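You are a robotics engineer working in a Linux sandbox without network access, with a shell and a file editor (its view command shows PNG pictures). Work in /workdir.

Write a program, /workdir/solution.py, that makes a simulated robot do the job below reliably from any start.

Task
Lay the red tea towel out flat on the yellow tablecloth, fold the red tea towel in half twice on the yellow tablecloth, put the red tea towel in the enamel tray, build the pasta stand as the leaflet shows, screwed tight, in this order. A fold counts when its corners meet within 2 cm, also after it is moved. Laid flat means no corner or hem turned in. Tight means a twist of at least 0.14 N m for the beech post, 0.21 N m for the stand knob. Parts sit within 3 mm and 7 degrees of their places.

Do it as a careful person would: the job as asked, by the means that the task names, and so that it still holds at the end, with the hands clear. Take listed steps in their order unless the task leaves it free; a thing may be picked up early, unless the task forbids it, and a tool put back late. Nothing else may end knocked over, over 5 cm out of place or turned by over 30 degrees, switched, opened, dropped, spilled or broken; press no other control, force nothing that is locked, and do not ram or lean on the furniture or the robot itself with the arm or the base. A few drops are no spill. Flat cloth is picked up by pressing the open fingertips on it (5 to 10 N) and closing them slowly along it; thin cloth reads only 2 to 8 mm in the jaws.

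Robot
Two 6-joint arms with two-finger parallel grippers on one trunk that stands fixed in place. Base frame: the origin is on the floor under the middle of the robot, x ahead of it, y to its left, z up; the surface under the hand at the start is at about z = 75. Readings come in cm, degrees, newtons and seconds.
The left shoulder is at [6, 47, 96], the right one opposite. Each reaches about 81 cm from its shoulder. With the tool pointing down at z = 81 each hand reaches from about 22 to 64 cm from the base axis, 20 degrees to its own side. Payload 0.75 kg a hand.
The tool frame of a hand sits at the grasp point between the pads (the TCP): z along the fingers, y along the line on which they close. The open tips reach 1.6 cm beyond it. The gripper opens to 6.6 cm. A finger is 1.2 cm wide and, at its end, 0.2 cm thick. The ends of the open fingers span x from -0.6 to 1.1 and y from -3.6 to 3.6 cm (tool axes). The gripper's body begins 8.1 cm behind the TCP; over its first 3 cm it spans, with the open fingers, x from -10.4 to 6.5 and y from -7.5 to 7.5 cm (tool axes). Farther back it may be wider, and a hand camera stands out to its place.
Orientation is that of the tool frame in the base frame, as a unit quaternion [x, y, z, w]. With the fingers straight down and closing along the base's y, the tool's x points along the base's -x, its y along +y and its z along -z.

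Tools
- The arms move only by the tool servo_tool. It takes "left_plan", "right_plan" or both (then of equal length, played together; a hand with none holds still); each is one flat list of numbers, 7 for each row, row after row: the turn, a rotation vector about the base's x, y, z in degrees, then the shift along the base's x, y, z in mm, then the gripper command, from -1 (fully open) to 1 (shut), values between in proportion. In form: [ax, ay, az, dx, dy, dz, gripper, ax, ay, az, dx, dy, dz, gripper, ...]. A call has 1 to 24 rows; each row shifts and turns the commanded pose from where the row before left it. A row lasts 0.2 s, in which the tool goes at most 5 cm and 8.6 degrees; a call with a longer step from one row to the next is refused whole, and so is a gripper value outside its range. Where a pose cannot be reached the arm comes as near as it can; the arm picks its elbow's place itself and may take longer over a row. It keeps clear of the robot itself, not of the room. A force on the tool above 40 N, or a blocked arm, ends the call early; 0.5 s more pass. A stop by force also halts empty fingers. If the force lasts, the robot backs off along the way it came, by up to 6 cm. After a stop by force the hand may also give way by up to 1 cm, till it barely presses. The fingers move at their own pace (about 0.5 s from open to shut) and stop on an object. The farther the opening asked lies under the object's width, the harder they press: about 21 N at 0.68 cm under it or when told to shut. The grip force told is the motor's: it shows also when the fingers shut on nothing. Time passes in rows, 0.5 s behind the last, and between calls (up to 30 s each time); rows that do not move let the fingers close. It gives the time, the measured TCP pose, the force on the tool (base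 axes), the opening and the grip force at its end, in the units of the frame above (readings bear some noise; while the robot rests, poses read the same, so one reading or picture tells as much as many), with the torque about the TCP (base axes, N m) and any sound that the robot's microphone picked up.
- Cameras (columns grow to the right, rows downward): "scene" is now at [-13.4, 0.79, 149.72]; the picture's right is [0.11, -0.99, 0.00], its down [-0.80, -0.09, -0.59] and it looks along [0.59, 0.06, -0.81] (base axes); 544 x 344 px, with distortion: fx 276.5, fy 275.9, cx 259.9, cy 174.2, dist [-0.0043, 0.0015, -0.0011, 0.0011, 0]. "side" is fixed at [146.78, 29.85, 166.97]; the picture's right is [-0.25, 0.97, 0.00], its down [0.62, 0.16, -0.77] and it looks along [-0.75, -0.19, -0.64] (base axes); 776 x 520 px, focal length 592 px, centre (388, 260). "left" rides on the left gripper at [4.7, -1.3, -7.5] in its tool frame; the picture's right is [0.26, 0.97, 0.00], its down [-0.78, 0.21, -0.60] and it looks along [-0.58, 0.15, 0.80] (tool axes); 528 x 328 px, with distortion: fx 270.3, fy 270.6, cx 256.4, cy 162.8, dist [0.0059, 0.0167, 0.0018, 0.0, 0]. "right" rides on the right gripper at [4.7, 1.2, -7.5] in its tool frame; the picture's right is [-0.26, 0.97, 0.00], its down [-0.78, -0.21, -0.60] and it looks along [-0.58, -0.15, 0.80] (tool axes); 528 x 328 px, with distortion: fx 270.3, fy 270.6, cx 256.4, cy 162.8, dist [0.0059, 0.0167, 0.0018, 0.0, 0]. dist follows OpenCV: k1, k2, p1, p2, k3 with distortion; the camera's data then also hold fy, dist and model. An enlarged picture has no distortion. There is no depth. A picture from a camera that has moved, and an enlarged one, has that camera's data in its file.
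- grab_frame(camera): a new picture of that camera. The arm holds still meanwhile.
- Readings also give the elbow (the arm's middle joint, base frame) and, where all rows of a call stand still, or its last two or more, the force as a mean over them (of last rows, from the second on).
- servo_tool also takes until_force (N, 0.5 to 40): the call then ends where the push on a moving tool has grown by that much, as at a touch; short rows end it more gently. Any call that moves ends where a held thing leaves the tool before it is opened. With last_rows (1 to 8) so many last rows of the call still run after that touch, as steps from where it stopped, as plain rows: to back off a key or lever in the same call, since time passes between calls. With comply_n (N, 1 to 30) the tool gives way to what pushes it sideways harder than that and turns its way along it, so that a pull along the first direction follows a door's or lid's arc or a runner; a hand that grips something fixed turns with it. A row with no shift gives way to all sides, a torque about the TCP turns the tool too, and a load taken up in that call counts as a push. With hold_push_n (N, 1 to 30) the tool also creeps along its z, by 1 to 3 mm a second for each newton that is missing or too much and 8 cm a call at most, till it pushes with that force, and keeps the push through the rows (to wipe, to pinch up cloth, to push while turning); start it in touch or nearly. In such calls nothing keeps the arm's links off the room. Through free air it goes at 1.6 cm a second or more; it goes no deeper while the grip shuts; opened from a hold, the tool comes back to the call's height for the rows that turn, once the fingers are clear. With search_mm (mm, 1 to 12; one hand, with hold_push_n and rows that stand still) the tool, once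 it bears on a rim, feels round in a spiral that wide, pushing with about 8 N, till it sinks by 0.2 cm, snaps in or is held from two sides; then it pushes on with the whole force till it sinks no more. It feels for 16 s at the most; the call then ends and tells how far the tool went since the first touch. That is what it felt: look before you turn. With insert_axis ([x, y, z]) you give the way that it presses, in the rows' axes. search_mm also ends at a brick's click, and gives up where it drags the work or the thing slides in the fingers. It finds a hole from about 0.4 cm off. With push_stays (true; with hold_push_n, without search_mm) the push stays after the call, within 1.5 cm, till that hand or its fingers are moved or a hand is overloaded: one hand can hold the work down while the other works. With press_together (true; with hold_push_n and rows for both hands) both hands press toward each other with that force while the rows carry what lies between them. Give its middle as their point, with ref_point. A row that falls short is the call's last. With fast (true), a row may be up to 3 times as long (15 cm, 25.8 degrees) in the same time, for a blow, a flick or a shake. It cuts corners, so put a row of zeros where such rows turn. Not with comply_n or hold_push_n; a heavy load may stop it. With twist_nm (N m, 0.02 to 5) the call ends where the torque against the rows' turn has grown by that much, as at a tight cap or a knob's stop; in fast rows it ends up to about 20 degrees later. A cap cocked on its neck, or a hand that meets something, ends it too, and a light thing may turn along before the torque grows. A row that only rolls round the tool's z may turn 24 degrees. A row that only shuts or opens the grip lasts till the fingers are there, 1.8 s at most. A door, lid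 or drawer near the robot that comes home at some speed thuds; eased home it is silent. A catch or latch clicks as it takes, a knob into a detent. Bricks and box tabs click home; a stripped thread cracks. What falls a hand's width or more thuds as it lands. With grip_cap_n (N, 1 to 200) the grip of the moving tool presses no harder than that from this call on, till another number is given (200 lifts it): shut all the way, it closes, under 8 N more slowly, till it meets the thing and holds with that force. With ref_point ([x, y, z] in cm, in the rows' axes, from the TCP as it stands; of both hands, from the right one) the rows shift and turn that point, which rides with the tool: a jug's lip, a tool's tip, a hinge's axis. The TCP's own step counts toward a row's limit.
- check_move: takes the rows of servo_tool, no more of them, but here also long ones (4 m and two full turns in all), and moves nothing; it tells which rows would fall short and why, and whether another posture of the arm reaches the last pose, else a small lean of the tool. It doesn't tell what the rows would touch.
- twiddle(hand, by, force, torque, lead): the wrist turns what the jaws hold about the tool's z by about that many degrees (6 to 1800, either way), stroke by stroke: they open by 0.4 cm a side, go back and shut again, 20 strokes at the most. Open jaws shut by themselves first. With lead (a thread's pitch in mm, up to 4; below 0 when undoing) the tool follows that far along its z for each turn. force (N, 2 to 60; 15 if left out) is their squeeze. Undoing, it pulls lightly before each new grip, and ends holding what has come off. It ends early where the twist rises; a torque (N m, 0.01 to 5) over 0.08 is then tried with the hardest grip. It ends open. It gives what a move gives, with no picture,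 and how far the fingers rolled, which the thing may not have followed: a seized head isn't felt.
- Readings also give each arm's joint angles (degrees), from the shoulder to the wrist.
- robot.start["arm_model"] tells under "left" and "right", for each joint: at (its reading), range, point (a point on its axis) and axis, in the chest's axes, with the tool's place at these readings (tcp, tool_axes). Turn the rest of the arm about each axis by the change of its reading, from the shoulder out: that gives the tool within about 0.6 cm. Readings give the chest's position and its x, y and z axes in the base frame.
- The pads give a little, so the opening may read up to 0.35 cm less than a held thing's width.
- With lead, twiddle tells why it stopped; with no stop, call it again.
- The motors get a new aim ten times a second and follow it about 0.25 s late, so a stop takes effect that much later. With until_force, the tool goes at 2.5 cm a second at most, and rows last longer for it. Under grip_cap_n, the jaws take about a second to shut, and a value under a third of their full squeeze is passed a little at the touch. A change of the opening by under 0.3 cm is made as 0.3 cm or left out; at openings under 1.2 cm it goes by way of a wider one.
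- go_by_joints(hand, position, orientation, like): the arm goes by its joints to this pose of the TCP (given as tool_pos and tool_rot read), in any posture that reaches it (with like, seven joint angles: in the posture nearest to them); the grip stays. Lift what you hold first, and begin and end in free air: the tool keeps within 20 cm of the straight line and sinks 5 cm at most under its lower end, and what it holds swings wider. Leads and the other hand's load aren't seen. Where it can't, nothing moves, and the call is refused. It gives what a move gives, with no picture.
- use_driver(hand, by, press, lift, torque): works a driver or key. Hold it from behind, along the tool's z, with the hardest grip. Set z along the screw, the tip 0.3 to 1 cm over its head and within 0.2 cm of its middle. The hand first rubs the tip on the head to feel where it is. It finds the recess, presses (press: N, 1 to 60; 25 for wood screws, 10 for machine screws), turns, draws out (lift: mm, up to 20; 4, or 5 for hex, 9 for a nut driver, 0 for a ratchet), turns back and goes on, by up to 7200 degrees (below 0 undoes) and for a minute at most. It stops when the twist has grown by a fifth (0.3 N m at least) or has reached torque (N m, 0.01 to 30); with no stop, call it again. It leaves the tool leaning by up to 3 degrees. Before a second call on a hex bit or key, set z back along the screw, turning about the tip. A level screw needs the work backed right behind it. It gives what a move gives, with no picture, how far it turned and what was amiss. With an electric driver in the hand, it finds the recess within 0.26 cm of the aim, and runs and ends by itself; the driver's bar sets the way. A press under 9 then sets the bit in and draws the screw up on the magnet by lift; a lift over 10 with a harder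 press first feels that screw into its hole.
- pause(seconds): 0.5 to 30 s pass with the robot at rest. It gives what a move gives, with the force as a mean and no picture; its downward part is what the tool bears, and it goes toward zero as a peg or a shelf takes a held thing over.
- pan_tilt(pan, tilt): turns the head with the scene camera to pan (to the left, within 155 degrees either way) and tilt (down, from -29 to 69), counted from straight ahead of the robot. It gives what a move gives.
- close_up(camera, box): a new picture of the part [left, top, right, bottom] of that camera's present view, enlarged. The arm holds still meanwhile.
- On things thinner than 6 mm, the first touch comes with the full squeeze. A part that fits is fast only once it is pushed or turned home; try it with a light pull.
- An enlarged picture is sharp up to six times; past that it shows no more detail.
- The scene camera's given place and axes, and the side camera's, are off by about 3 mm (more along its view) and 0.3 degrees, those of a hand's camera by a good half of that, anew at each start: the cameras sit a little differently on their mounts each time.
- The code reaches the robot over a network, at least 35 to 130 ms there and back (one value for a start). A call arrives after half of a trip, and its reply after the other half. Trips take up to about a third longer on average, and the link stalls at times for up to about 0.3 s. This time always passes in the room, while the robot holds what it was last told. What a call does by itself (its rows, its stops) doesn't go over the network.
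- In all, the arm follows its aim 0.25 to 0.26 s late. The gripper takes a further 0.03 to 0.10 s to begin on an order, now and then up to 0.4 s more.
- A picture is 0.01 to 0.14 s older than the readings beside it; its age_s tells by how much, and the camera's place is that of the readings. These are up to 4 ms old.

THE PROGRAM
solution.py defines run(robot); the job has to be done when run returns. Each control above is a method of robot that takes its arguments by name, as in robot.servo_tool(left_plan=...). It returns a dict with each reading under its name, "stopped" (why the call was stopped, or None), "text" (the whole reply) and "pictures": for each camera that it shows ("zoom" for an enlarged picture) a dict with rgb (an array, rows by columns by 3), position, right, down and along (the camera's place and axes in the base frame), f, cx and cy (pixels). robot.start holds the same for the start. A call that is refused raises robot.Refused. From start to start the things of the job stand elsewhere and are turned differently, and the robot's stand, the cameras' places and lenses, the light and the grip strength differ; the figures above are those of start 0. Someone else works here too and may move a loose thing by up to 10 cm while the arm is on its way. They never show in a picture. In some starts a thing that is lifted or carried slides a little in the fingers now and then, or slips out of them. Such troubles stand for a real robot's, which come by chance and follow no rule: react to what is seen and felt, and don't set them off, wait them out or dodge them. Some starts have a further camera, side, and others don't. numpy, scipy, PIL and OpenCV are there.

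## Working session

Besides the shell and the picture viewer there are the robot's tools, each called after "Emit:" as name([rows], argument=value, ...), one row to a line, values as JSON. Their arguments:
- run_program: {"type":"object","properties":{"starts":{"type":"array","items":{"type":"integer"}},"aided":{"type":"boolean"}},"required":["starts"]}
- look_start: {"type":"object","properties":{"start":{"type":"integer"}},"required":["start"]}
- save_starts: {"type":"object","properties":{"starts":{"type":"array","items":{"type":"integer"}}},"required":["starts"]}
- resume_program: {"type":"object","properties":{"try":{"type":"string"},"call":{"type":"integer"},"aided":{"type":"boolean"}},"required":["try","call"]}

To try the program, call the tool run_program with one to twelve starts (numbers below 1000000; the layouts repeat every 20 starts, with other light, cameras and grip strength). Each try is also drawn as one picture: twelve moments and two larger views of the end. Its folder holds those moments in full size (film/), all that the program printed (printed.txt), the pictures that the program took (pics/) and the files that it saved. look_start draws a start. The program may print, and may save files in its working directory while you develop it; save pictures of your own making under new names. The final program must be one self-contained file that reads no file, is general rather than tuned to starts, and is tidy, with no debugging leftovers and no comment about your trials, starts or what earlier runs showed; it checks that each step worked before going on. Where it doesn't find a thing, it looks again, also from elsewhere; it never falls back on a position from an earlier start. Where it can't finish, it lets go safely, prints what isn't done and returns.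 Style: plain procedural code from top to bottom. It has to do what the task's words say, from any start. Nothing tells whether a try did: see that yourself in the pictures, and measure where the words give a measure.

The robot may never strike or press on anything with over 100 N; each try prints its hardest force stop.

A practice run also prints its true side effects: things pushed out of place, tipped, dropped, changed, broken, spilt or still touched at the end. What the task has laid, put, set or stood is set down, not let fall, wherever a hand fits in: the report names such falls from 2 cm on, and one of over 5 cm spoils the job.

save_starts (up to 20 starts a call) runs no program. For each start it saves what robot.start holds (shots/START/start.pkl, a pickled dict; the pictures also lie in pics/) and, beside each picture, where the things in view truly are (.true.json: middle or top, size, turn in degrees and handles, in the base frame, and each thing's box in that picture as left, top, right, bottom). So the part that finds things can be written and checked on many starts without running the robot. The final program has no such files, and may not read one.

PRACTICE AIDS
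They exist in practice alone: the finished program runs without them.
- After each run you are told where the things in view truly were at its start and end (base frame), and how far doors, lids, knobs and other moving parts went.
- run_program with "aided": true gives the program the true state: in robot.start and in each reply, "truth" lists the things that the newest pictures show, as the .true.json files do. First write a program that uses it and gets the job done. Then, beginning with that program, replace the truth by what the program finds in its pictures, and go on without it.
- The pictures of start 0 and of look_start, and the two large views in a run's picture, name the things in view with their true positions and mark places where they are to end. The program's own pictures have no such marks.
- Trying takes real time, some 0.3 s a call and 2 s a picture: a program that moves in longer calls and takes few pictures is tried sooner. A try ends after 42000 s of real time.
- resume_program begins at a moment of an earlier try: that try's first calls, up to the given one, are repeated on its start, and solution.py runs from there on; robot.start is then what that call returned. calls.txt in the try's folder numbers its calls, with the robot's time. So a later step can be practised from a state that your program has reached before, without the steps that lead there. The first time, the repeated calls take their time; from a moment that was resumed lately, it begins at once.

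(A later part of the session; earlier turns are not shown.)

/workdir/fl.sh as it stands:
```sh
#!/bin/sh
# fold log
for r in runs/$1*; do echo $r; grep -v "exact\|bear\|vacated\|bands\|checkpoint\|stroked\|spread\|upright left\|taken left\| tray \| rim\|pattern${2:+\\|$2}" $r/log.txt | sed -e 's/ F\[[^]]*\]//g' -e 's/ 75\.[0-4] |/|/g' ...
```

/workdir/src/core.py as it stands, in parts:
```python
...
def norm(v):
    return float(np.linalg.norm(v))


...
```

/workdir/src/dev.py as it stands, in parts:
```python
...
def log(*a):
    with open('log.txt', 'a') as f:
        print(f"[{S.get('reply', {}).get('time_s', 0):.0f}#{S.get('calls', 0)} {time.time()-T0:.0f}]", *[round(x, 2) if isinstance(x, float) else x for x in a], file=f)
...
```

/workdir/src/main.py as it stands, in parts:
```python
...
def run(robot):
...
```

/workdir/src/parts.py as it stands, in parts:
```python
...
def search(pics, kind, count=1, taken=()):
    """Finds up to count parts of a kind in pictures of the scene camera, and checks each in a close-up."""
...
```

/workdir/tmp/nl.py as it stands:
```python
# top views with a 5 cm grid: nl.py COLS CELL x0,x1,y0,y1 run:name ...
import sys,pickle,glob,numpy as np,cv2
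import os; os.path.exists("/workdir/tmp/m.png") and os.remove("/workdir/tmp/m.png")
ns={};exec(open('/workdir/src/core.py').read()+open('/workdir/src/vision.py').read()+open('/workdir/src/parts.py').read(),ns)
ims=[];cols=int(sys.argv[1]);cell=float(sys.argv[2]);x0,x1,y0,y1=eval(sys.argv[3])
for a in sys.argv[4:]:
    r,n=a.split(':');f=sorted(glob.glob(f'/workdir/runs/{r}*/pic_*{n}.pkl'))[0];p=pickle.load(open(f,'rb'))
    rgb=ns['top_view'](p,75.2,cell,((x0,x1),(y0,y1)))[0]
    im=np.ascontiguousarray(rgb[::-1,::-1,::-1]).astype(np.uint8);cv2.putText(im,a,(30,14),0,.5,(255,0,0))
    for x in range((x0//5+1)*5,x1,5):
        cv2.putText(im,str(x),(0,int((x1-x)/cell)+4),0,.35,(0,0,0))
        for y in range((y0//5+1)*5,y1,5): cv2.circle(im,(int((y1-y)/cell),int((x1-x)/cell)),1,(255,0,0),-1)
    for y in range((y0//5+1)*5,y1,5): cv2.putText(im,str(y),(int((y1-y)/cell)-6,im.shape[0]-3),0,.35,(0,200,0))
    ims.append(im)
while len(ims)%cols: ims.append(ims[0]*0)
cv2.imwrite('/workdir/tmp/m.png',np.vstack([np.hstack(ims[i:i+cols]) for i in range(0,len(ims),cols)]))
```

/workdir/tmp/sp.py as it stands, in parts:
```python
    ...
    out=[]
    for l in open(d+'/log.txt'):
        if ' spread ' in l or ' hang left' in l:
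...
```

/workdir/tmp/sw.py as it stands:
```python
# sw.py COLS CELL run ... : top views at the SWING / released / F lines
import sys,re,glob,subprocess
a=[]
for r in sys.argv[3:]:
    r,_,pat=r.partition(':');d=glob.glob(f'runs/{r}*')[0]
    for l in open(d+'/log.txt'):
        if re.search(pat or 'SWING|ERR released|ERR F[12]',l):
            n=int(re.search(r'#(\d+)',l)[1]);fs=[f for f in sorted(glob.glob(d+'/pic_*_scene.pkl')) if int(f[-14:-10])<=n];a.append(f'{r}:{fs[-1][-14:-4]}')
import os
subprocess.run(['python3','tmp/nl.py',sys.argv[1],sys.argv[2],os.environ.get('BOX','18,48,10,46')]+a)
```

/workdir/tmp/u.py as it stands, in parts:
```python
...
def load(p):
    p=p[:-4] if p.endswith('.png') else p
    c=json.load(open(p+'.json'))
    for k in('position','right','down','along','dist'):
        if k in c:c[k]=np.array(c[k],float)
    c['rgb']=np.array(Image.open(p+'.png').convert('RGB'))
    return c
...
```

View /workdir/tmp/m.png

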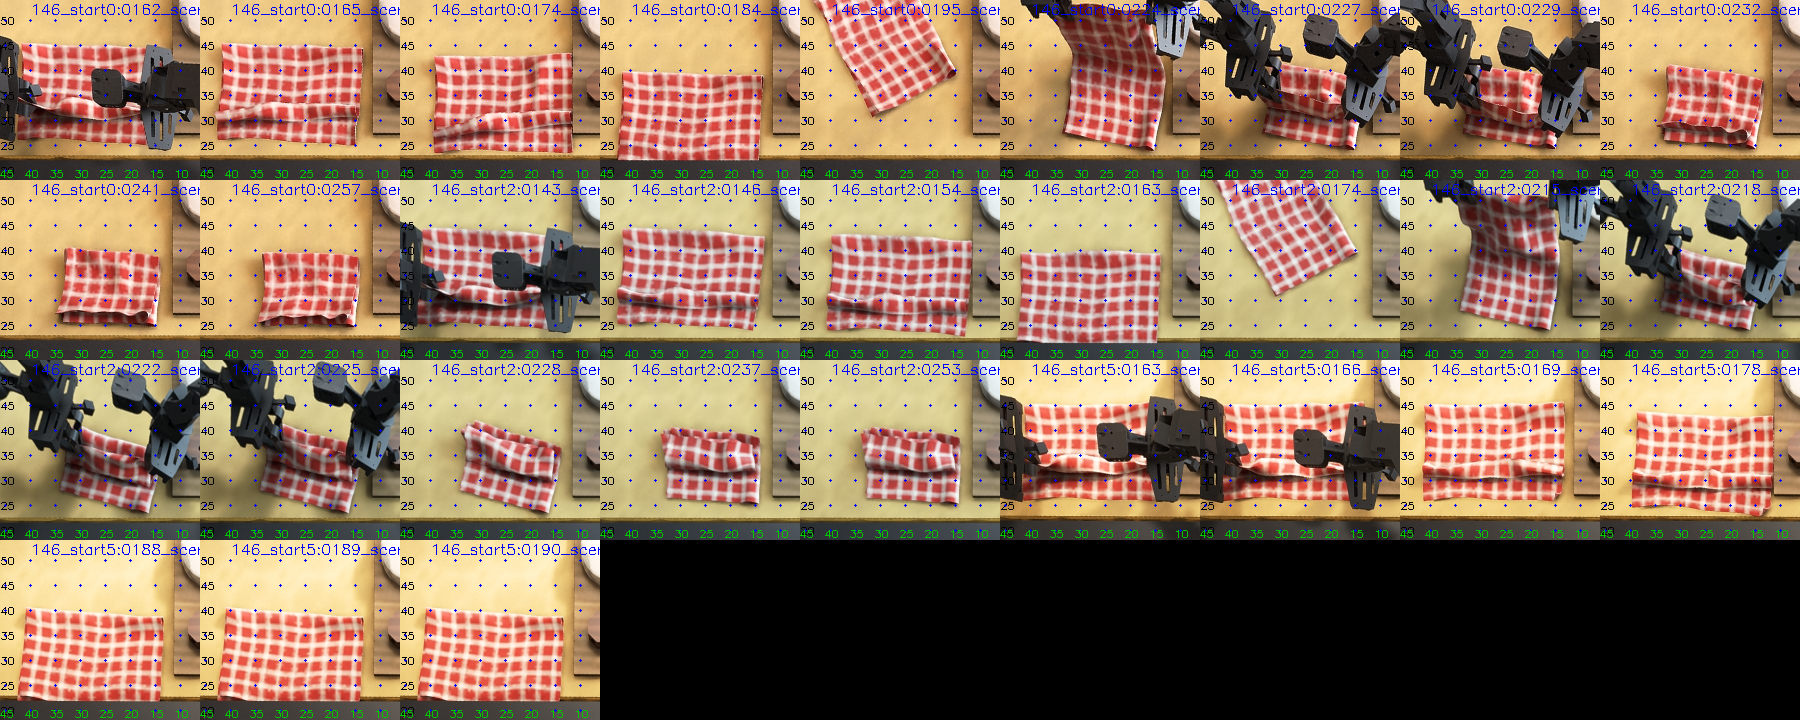

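```bash
cd /workdir && for s in 6 7 8; do ./fl.sh 146_start$s 'slide\| seen \| lean \|shut left\|drawn left\| out \|flat?\| hang \|pressed\| slid \| pin \| down \|before\|BEFORE\| low left\|planned\|sides\| drawn \|carried\|CARRIED\|pushed\|PUSHED' | sed -e 's/left //' -e 's/right //' | sed -n '/ near /,$p' | grep -v 'ERR drawn\|o0.0\|Trying'; echo; done
```

```text
#159 near [24.11 10.87 27.16 37.99] span 21.97
#162 SWING [13. 13.] edge [0.47 0.63] excess [-0.17 -0.07] along [5.41 5.43]
#162 low 24.0 10.8| 29.9 10.3 77.1|34.3 36.5 77.2|26.8 38.4| 
#165 ERR released W9.5 01:9.5(-9.4,1.2,-0.5) 32:8.1(-8.0,1.1,-0.4)
#174 ERR now W1.5 01:1.5(1.0,0.1,-1.1) 32:0.9(-0.4,0.3,-0.7)
#186 ERR now W0.8 01:0.4(0.2,0.0,-0.3) 32:0.8(-0.2,0.8,-0.1)
#221 pinched [38.3 22.1 75.2] o0.74 [38.8 8.8 75.5] o0.7
#221 pinched 22.2 26.4 69.4|20.3 25.9 69.5|39.8 24.4 76.2|39.6 25.9 75.6| 
#226 near [24.71 9.67 27.21 27.24] span 13.5
#229 SWING [8. 8.] edge [0.15 0.07] excess [1.07 0.95] along [5.72 6.21]
#231 SWING [10.09 9.41] edge [ 0.06 -0.01] excess [0.62 0.47] along [3.78 4.5 ]
#234 SWING [11.28 10.31] edge [0. 0.] excess [0. 0.] along [2.8 3.89]
#234 low 27.1 27.8| 27.0 27.4| 32.5 26.2 77.1|32.1 27.8 76.2| 
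#237 ERR released W2.2 01:0.4(0.0,0.3,-0.2) 03:2.0(1.4,-0.7,-1.2) 02:2.2(2.1,0.1,-0.5)
#246 ERR now W2.0 01:0.3(-0.1,0.2,-0.2) 03:1.9(1.1,-1.1,-1.1) 02:2.0(1.9,0.0,-0.6)
#253 ERR JOGGED W2.4 01:0.2(0.1,0.2,-0.1) 03:2.4(1.5,-0.9,-1.7) 02:2.0(2.0,0.1,-0.4)
#260 ERR JOGGED W3.0 01:0.4(0.1,0.3,-0.2) 03:2.9(2.8,-0.6,-0.7) 02:3.0(3.0,0.5,0.0)
#262 ERR now W3.0 01:0.4(0.1,0.3,-0.2) 03:2.9(2.8,-0.6,-0.7) 02:3.0(3.0,0.5,0.0)
#274 ERR START W3.0 01:0.4(0.1,0.3,-0.2) 03:2.9(2.8,-0.6,-0.7) 02:3.0(3.0,0.5,0.0)
#280 ERR GATHERED W3.5 01:0.6(0.4,0.2,-0.4) 03:2.9(2.7,-0.3,-1.0) 02:3.5(3.5,0.0,0.0)
#288 in 50.9 31.8 75.5|51.2 32.1 75.7|47.5 32.2 75.5|49.6 33.4 77.0| 
#288 ERR IN W3.7 01:0.5(-0.3,-0.4,-0.2) 03:2.5(1.3,-1.6,-1.5) 02:3.4(3.4,-0.5,0.0)
#290 [12.14 10.62 0. ]
#290 AGAIN the towel is not in the tray
#292 ERR START W3.7 01:0.5(-0.3,-0.4,-0.2) 03:2.5(1.3,-1.6,-1.5) 02:3.4(3.4,-0.5,0.0)
#292 AGAIN the arm does not reach [61.0, 23.0, 80.0]
#294 ERR START W3.7 01:0.5(-0.3,-0.4,-0.2) 03:2.5(1.3,-1.6,-1.5) 02:3.4(3.4,-0.5,0.0)
#304 FAILED the arm does not reach [60.0, 23.0, 80.0]
Gave up laying the towel flat, folding it twice and putting it in the tray, because the arm does not reach [60.0, 23.0, 80.0].
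Not done: laying the towel flat, folding it twice and putting it in the tray.

#168 near [25. 13.97 26.1 41.1 ] span 22.03
#172 SWING [13. 13.] edge [1.11 0.47] excess [ 0.36 -0.21] along [4.68 5.44]
#172 low 26.1 14.8 75.5|31.2 14.7 76.3|34.9 39.6 76.7|25.9 42.4| 
#175 ERR released W8.2 01:7.3(-7.3,-0.1,-0.1) 32:8.2(-8.2,0.7,-0.4)
#183 ERR released W8.2 01:7.4(-7.4,-0.1,-0.1) 32:8.2(-8.1,1.2,-0.5)
#192 ERR now W2.2 01:1.6(-0.9,-0.3,-1.3) 32:2.2(-1.2,-0.1,-1.8)
#203 ERR now W1.9 01:1.3(-0.9,0.8,-0.5) 32:1.9(-0.9,1.6,-0.5)
#238 pinched [37.8 26.4 75.7] o0.79 [36.6 13.1 75.7] o0.65
#238 pinched 22.0 31.4 67.8|20.3 30.6 68.4|38.9 27.6 77.3|40.4 29.4 76.7| 
#243 near [25.73 11.47 26.3 29.7 ] span 13.63
#246 SWING [8. 8.] edge [-0.17 -0.11] excess [0.63 1.53] along [6.09 6.25]
#248 SWING [ 8.99 10.36] edge [0.29 0.12] excess [-0.12 0.74] along [4.75 3.53]
#252 SWING [ 9.09 11.72] edge [ 1.08 -0.01] excess [-1.1 0.04] along [3.6 2.41]
#252 low 26.3 30.2| 26.8 29.2 75.6|29.7 27.6 78.6|30.4 29.8 77.5| 
#255 ERR released W5.5 01:1.1(-0.4,1.0,-0.2) 03:2.9(-2.1,-0.3,-2.0) 02:3.2(2.6,1.8,0.0)
#264 ERR now W3.5 01:0.9(-0.4,0.8,-0.1) 03:1.6(0.3,-1.4,-0.7) 02:2.8(2.5,1.2,0.0)
#271 ERR JOGGED W3.9 01:0.7(-0.3,0.6,-0.1) 03:2.8(0.2,-1.0,-2.6) 02:2.6(2.5,0.7,0.1)
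#280 ERR JOGGED W4.8 01:0.7(-0.3,0.6,-0.1) 03:3.2(-0.2,-1.0,-3.0) 02:2.8(2.6,0.9,0.4)
#282 ERR now W3.0 01:0.7(-0.4,0.6,-0.2) 03:1.7(1.2,-1.2,-0.4) 02:2.8(2.6,0.9,0.2)
#287 stopped: servo_tool stopped in row 3 (hand): the force on the tool passed its limit at 43 N (the readings are from after the stop); the comm
#294 ERR now W3.0 01:0.7(-0.3,0.6,-0.2) 03:1.8(1.3,-1.2,-0.4) 02:2.9(2.7,0.9,0.2)
#305 ERR START W2.9 01:0.7(-0.3,0.6,-0.2) 03:1.8(1.2,-1.2,-0.5) 02:2.7(2.6,0.8,0.1)
#314 ERR GATHERED W2.8 01:0.7(-0.3,0.6,-0.2) 03:1.1(0.6,-0.8,-0.4) 02:2.6(2.4,0.9,0.4)
#322 in 46.6 34.4 75.5|47.0 33.8 75.7|45.0 33.8 75.9|47.0 36.0 76.2| 
#322 ERR IN W3.0 01:0.7(-0.4,0.6,-0.2) 03:1.8(-0.4,-1.6,-0.7) 02:1.8(1.6,0.6,-0.4)
#324 [11.74 9.8 0. ]
#336 ERR JOGGED W4.0 01:0.6(-0.5,0.4,-0.1) 03:3.1(-0.5,-1.6,-2.6) 02:1.7(1.6,0.4,0.1)
#346 ERR JOGGED W3.7 01:1.0(-0.9,0.4,-0.2) 03:3.6(-0.3,-2.3,-2.7) 02:0.4(0.4,-0.1,0.0)
#357 ERR JOGGED W4.4 01:1.5(-1.0,0.1,-1.1) 03:3.4(0.6,-1.9,-2.7) 02:1.5(-0.1,1.5,0.0)
#377 ERR END W3.9 01:1.3(0.8,0.4,-0.9) 03:1.6(-1.1,-0.4,-1.1) 02:2.7(2.6,-0.7,0.0)
The folded towel is in the tray and the pasta stand is built.

#167 near [24.71 15.07 26.7 42.3 ] span 22.17
#171 SWING [13. 13.] edge [-0.62 0.64] excess [0.46 0.15] along [6.49 5.28]
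#171 low 23.7 15.1| 30.8 14.9 76.0|33.6 41.0 77.6|27.0 42.2 75.5| 
#174 ERR released W9.2 01:9.2(-9.2,0.9,-0.3) 32:7.3(-7.3,0.8,-0.1)
#183 ERR now W1.5 01:0.8(0.2,-0.3,-0.7) 32:1.5(-1.0,-0.1,-1.1)
#194 ERR now W1.5 01:0.5(-0.3,-0.1,-0.4) 32:1.5(-0.5,0.9,-1.1)
#220 pinched [35.1 26.3 75. ] o0.65 [36.2 13.4 75.6] o0.27
#220 pinched 21.6 28.9 65.1|19.9 28.4 65.6|36.6 29.4 76.7|36.1 30.1 75.5| 
#224 near [24.91 13.27 25.41 31.39] span 13.18
#227 SWING [8. 8.] edge [-0.02 -0.12] excess [0.94 0.53] along [6.03 6. ]
#229 SWING [9.57 8.91] edge [ 0.64 -0.04] excess [0.31 0.43] along [3.71 5.15]
#229 low 25.3 31.8| 26.9 32.4| 31.8 31.8 78.4|31.5 32.5 76.9| 
#232 ERR released W3.9 01:1.7(-1.6,-0.6,-0.2) 03:2.7(-1.7,-1.0,-1.9) 02:1.8(1.7,0.3,-0.4)
#241 ERR now W3.5 01:1.9(-1.8,-0.6,-0.2) 03:2.3(-1.5,-1.2,-1.3) 02:1.6(1.6,0.0,-0.4)
#249 ERR JOGGED W3.4 01:1.8(-1.7,-0.5,-0.2) 03:1.9(-0.8,-0.9,-1.5) 02:1.6(1.6,0.1,0.0)
#259 ERR JOGGED W3.1 01:1.5(-1.4,-0.6,-0.2) 03:2.2(-0.6,-1.2,-1.8) 02:1.6(1.6,0.0,0.1)
#261 ERR now W3.1 01:1.5(-1.4,-0.6,-0.2) 03:2.2(-0.6,-1.2,-1.8) 02:1.6(1.6,0.0,0.1)
#273 ERR START W3.1 01:1.5(-1.4,-0.6,-0.2) 03:2.2(-0.6,-1.2,-1.8) 02:1.6(1.6,0.0,0.1)
#279 ERR GATHERED W3.5 01:2.0(-1.9,-0.5,-0.2) 03:2.1(-1.2,-1.0,-1.4) 02:1.6(1.6,-0.3,0.0)
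#287 in 45.8 35.1 75.5|48.4 35.1 75.6|45.5 35.2 75.7|48.0 36.0 76.5| 
#287 ERR IN W2.9 01:2.6(-2.6,0.0,-0.1) 03:2.5(-2.2,-0.8,-1.0) 02:0.4(0.3,-0.1,-0.2)
#289 [11.58 9.17 0. ]
#297 ERR JOGGED W2.9 01:2.5(-2.5,-0.1,-0.1) 03:2.9(-2.1,-1.5,-1.3) 02:0.2(0.2,-0.1,-0.1)
#305 ERR JOGGED W3.5 01:1.9(-1.8,-0.2,-0.4) 03:2.7(-1.3,-1.6,-1.7) 02:1.2(1.2,0.1,0.0)
#313 ERR JOGGED W2.9 01:1.8(-1.7,-0.5,-0.4) 03:2.9(-1.0,-1.8,-2.1) 02:0.8(0.6,-0.1,-0.5)
#324 ERR END W2.6 01:2.0(-0.8,1.8,-0.2) 03:2.2(-1.9,0.6,-0.9) 02:0.7(0.0,-0.7,0.0)
The folded towel is in the tray and the pasta stand is built.
```

```bash
cd /workdir && BOX=18,62,4,44 python3 tmp/sw.py 9 0.2 "146_start6:ERR drawn|SWING|ERR released|ERR now|ERR IN" "146_start7:ERR drawn|SWING|ERR released|ERR now|ERR IN" "146_start8:ERR drawn|SWING|ERR released|ERR now|ERR IN"
```

```text
(no output)
```

View /workdir/tmp/m.png

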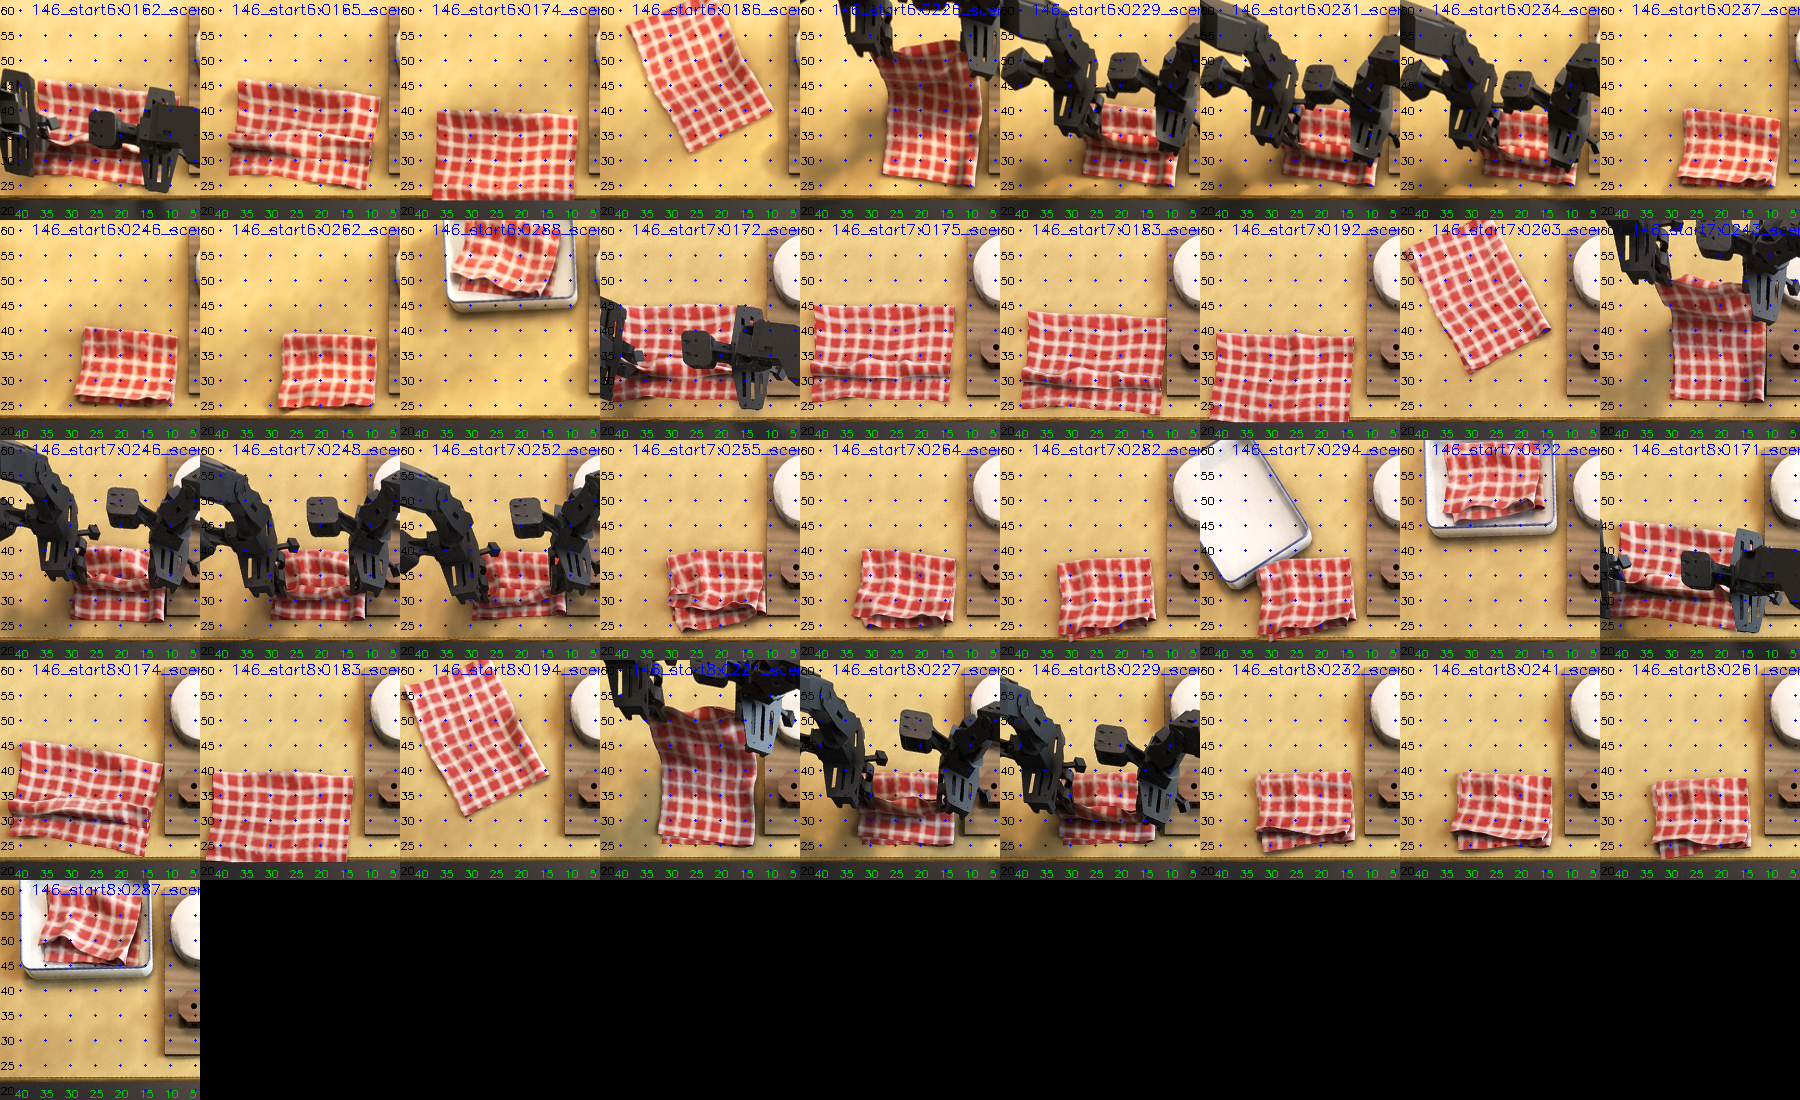

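```bash
cd /workdir && cat > tmp/hc.py <<'E'
# hc.py COLS W run... : hand pictures with true corners (from 'before' lines)
import sys,re,glob,pickle,numpy as np,cv2
ns={};exec(open('src/core.py').read()+open('src/vision.py').read()+open('src/parts.py').read(),ns)
cols,W=int(sys.argv[1]),int(sys.argv[2]);ims=[]
for a in sys.argv[3:]:
    r,_,sl=a.partition(':')
    for d in sorted(glob.glob(f'runs/{r}*')):
        ls=[l for l in open(d+'/log.txt') if '] before ' in l]
        for l in eval(f'ls[{sl or ":"}]'):
            n=int(re.search(r'#(\d+)',l)[1]);c=np.array(l.split('before')[1].split('open')[0].replace('|','').split(),float).reshape(4,3)
            f=[f for f in sorted(glob.glob(d+'/pic_*_left.pkl')) if int(f[-13:-9])<=n][-1];p=pickle.load(open(f,'rb'))
            u=ns['project'](p,c);m=np.median(u,0);h=4.5*p['f']/np.linalg.norm(c.mean(0)-p['eye']);k=W/(2*h)
            im=cv2.warpAffine(np.ascontiguousarray(p['rgb'][...,::-1]).astype(np.uint8),np.array([[k,0,W/2-k*m[0]],[0,k,W/2-k*m[1]]]),(W,W),flags=cv2.INTER_CUBIC)
            for i,q in enumerate((u-m)*k+W/2): cv2.circle(im,(int(q[0]),int(q[1])),2,(255,0,0),-1);cv2.putText(im,str(i),(int(q[0])-12,int(q[1])+12),0,.4,(255,0,0))
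            cv2.putText(im,d[5:8]+'s'+d.split('start')[1]+'#%d W%.1f'%(n,np.linalg.norm(c[:,None]-c[None],axis=2).max()),(4,14),0,.5,(255,0,0));ims.append(im)
while len(ims)%cols: ims.append(ims[0]*0)
cv2.imwrite('/workdir/tmp/m.png',np.vstack([np.hstack(ims[i:i+cols]) for i in range(0,len(ims),cols)]))
E
python3 tmp/hc.py 5 300 146_start0 146_start6 146_start7 146_start8
```

```text
(no output)
```

View /workdir/tmp/m.png

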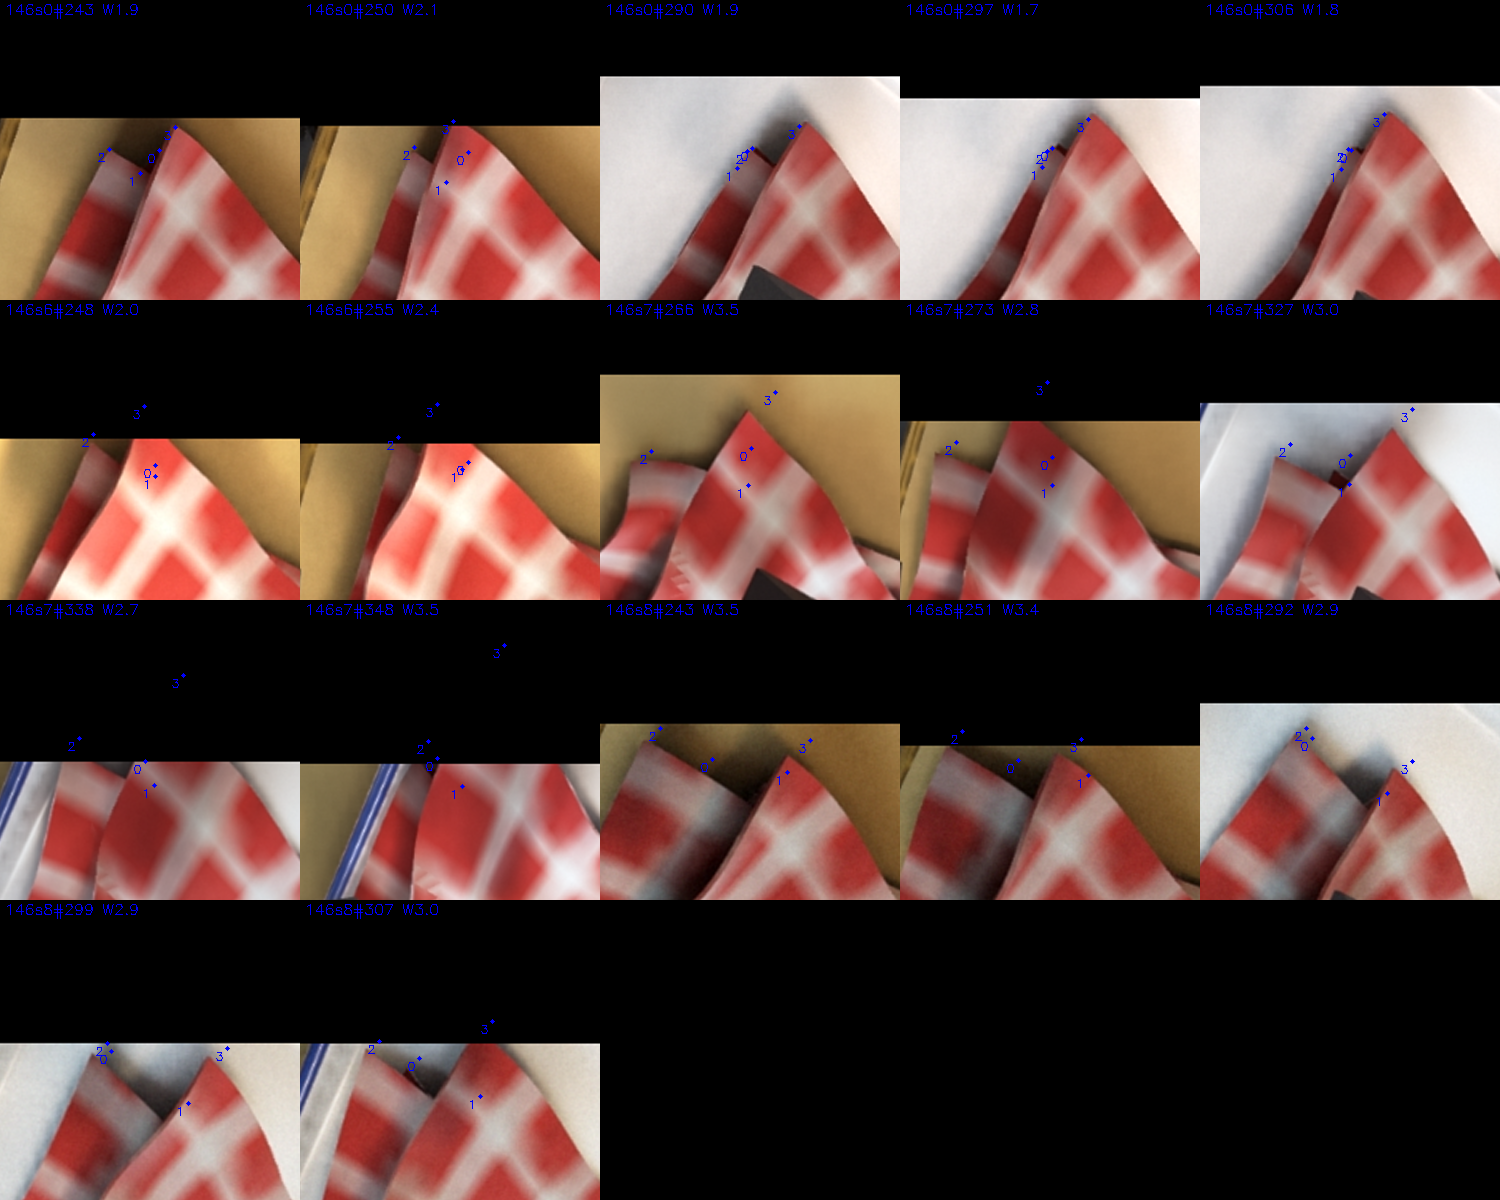

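```bash
cd /workdir && cat > tmp/ga.py <<'E'
# gathers of the folds
import glob,re,sys,numpy as np
np.set_printoptions(precision=1,suppress=True,linewidth=200)
def C(l,k): return np.array(l.split(k)[1].split('open')[0].replace('|','').split(),float).reshape(4,3)
def H(l):
    v=[np.array(x.split(),float) for x in re.findall(r'\[([-\d. ]+)\]',l)]
    return v[0],v[2],[float(o) for o in re.findall(r' o([\d.]+)',l)],v[1],v[3]
rows={1:[],2:[]}
for d in sorted(sum((glob.glob('/workdir/runs/%s*'%a) for a in sys.argv[1:]),[])):
    g=None
    for l in open(d+'/log.txt'):
        if '] seen ' in l: seen=C(l,'] seen ')
        if '] planned' in l: g=dict(plan=np.array(l.split('planned [')[1][:-2].split(),float),c=seen,o=[])
        if not g: continue
        if 'pressed left' in l: g['p']=H(l)
        elif 'p' in g and 'q' not in g and 'bear left' in l: g['o'].append(H(l)[2])
        if 'pinched left' in l: g['q']=H(l)
        elif '] pinched' in l: g['k']=C(l,'] pinched')
        if '] drawn' in l and 'left' not in l: g['d']=C(l,'] drawn')
        if 'SWING' in l: g['a']=l.split('along')[1].strip()
        if '] low ' in l and 'left' not in l:
            c,k,dd=g['c'],g['k'],g['d'];n=1 if np.linalg.norm(c[0]-c[1])>20 else 2;o=np.array(g['o'])
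            s='%s L: at %.1f went %.1f o %s | R: at %.1f went %.1f o %s'%(d[14:17]+'s'+d.split('start')[1],g['plan'][2]-g['p'][0][0],g['p'][0][0]-g['q'][0][0],' '.join('%.2f'%x for x in o[:,0]),g['plan'][0]-g['p'][1][0],g['p'][1][0]-g['q'][1][0],' '.join('%.2f'%x for x in o[:,1]))
            if n==2: s+=' | 23 %s->%s 01 %s'%((c[2]-c[3])[:2],k[2]-k[3],(dd[1]-dd[0])[:2])
            rows[n].append(s+' held '+g.get('a',''));g=None
for n in rows: print('\n'.join(re.sub(' +',' ',r) for r in rows[n]),'\n')
E
python3 tmp/ga.py 130 131 132 133 140 146
```

```text
140s3 L: at 1.8 went 2.3 o 0.24 | R: at 1.8 went 1.7 o 0.48 held [5.45 5.59]
146s0 L: at 2.1 went 2.3 o 0.50 0.25 | R: at 1.6 went 1.8 o 0.79 0.29 held [5.72 5.5 ]
146s2 L: at 1.7 went 2.3 o 0.38 | R: at 1.6 went 1.4 o 0.40 held [5.69 5.72]
146s5 L: at 1.8 went 2.4 o 0.49 0.23 | R: at 1.6 went 1.7 o 0.23 0.23 held [4.65 5.38]
146s6 L: at 1.2 went 2.2 o 0.66 0.26 | R: at 1.3 went 1.6 o 0.24 0.24 held [5.41 5.43]
146s7 L: at 1.7 went 2.5 o 0.72 0.43 | R: at 1.7 went 1.5 o 0.65 0.65 held [4.68 5.44]
146s8 L: at 1.9 went 2.5 o 0.68 0.38 | R: at 1.6 went 1.7 o 0.65 0.65 held [6.49 5.28] 

132s3 L: at 2.2 went 3.1 o 0.51 0.36 | R: at 1.8 went 2.2 o 0.30 0.30 | 23 [-0.3 0.5]->[ 0.3 0.6 -0.5] 01 [0. 0.] held [6.29 5.74]
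133s3 L: at 2.2 went 2.8 o 0.36 0.36 | R: at 1.6 went 2.7 o 1.11 0.51 | 23 [-0.5 0. ]->[ 1. 0. -0.6] 01 [-0.1 -0.2] held [4.24 5.82]
140s3 L: at 2.2 went 3.0 o 0.51 0.45 | R: at 1.7 went 2.2 o 0.60 0.45 | 23 [-0.6 -0.7]->[-0.3 -0.2 -0.3] 01 [-0.2 -0.5] held [4.47 5.55]
146s0 L: at 2.3 went 3.0 o 0.79 0.32 | R: at 2.0 went 2.9 o 1.30 0.61 | 23 [-0.5 -1. ]->[-0.9 -1.6 3.1] 01 [-0.1 -0.9] held [4.2 4.35]
146s2 L: at 2.2 went 3.4 o 0.62 0.46 0.46 | R: at 1.8 went 3.3 o 1.25 1.06 0.38 | 23 [-0.1 -1.2]->[ 0.5 -1.7 0.2] 01 [-1.2 0. ] held [8.97 7.71]
146s6 L: at 2.1 went 3.5 o 0.77 0.67 0.74 | R: at 1.5 went 2.4 o 0.72 0.70 0.70 | 23 [-0.4 -0.9]->[ 0.2 -1.5 0.6] 01 [ 0. -0.5] held [2.8 3.89]
146s7 L: at 1.6 went 3.2 o 1.15 0.83 0.79 | R: at 2.0 went 3.0 o 0.76 0.65 0.65 | 23 [ 0. -1.8]->[-1.5 -1.8 0.6] 01 [ 0.3 -1.3] held [3.6 2.41]
146s8 L: at 2.3 went 3.3 o 0.84 0.70 0.65 | R: at 1.6 went 2.7 o 0.95 0.27 0.27 | 23 [ 0. -1.]->[ 0.5 -0.7 1.2] 01 [1.8 0.6] held [3.71 5.15] 
```

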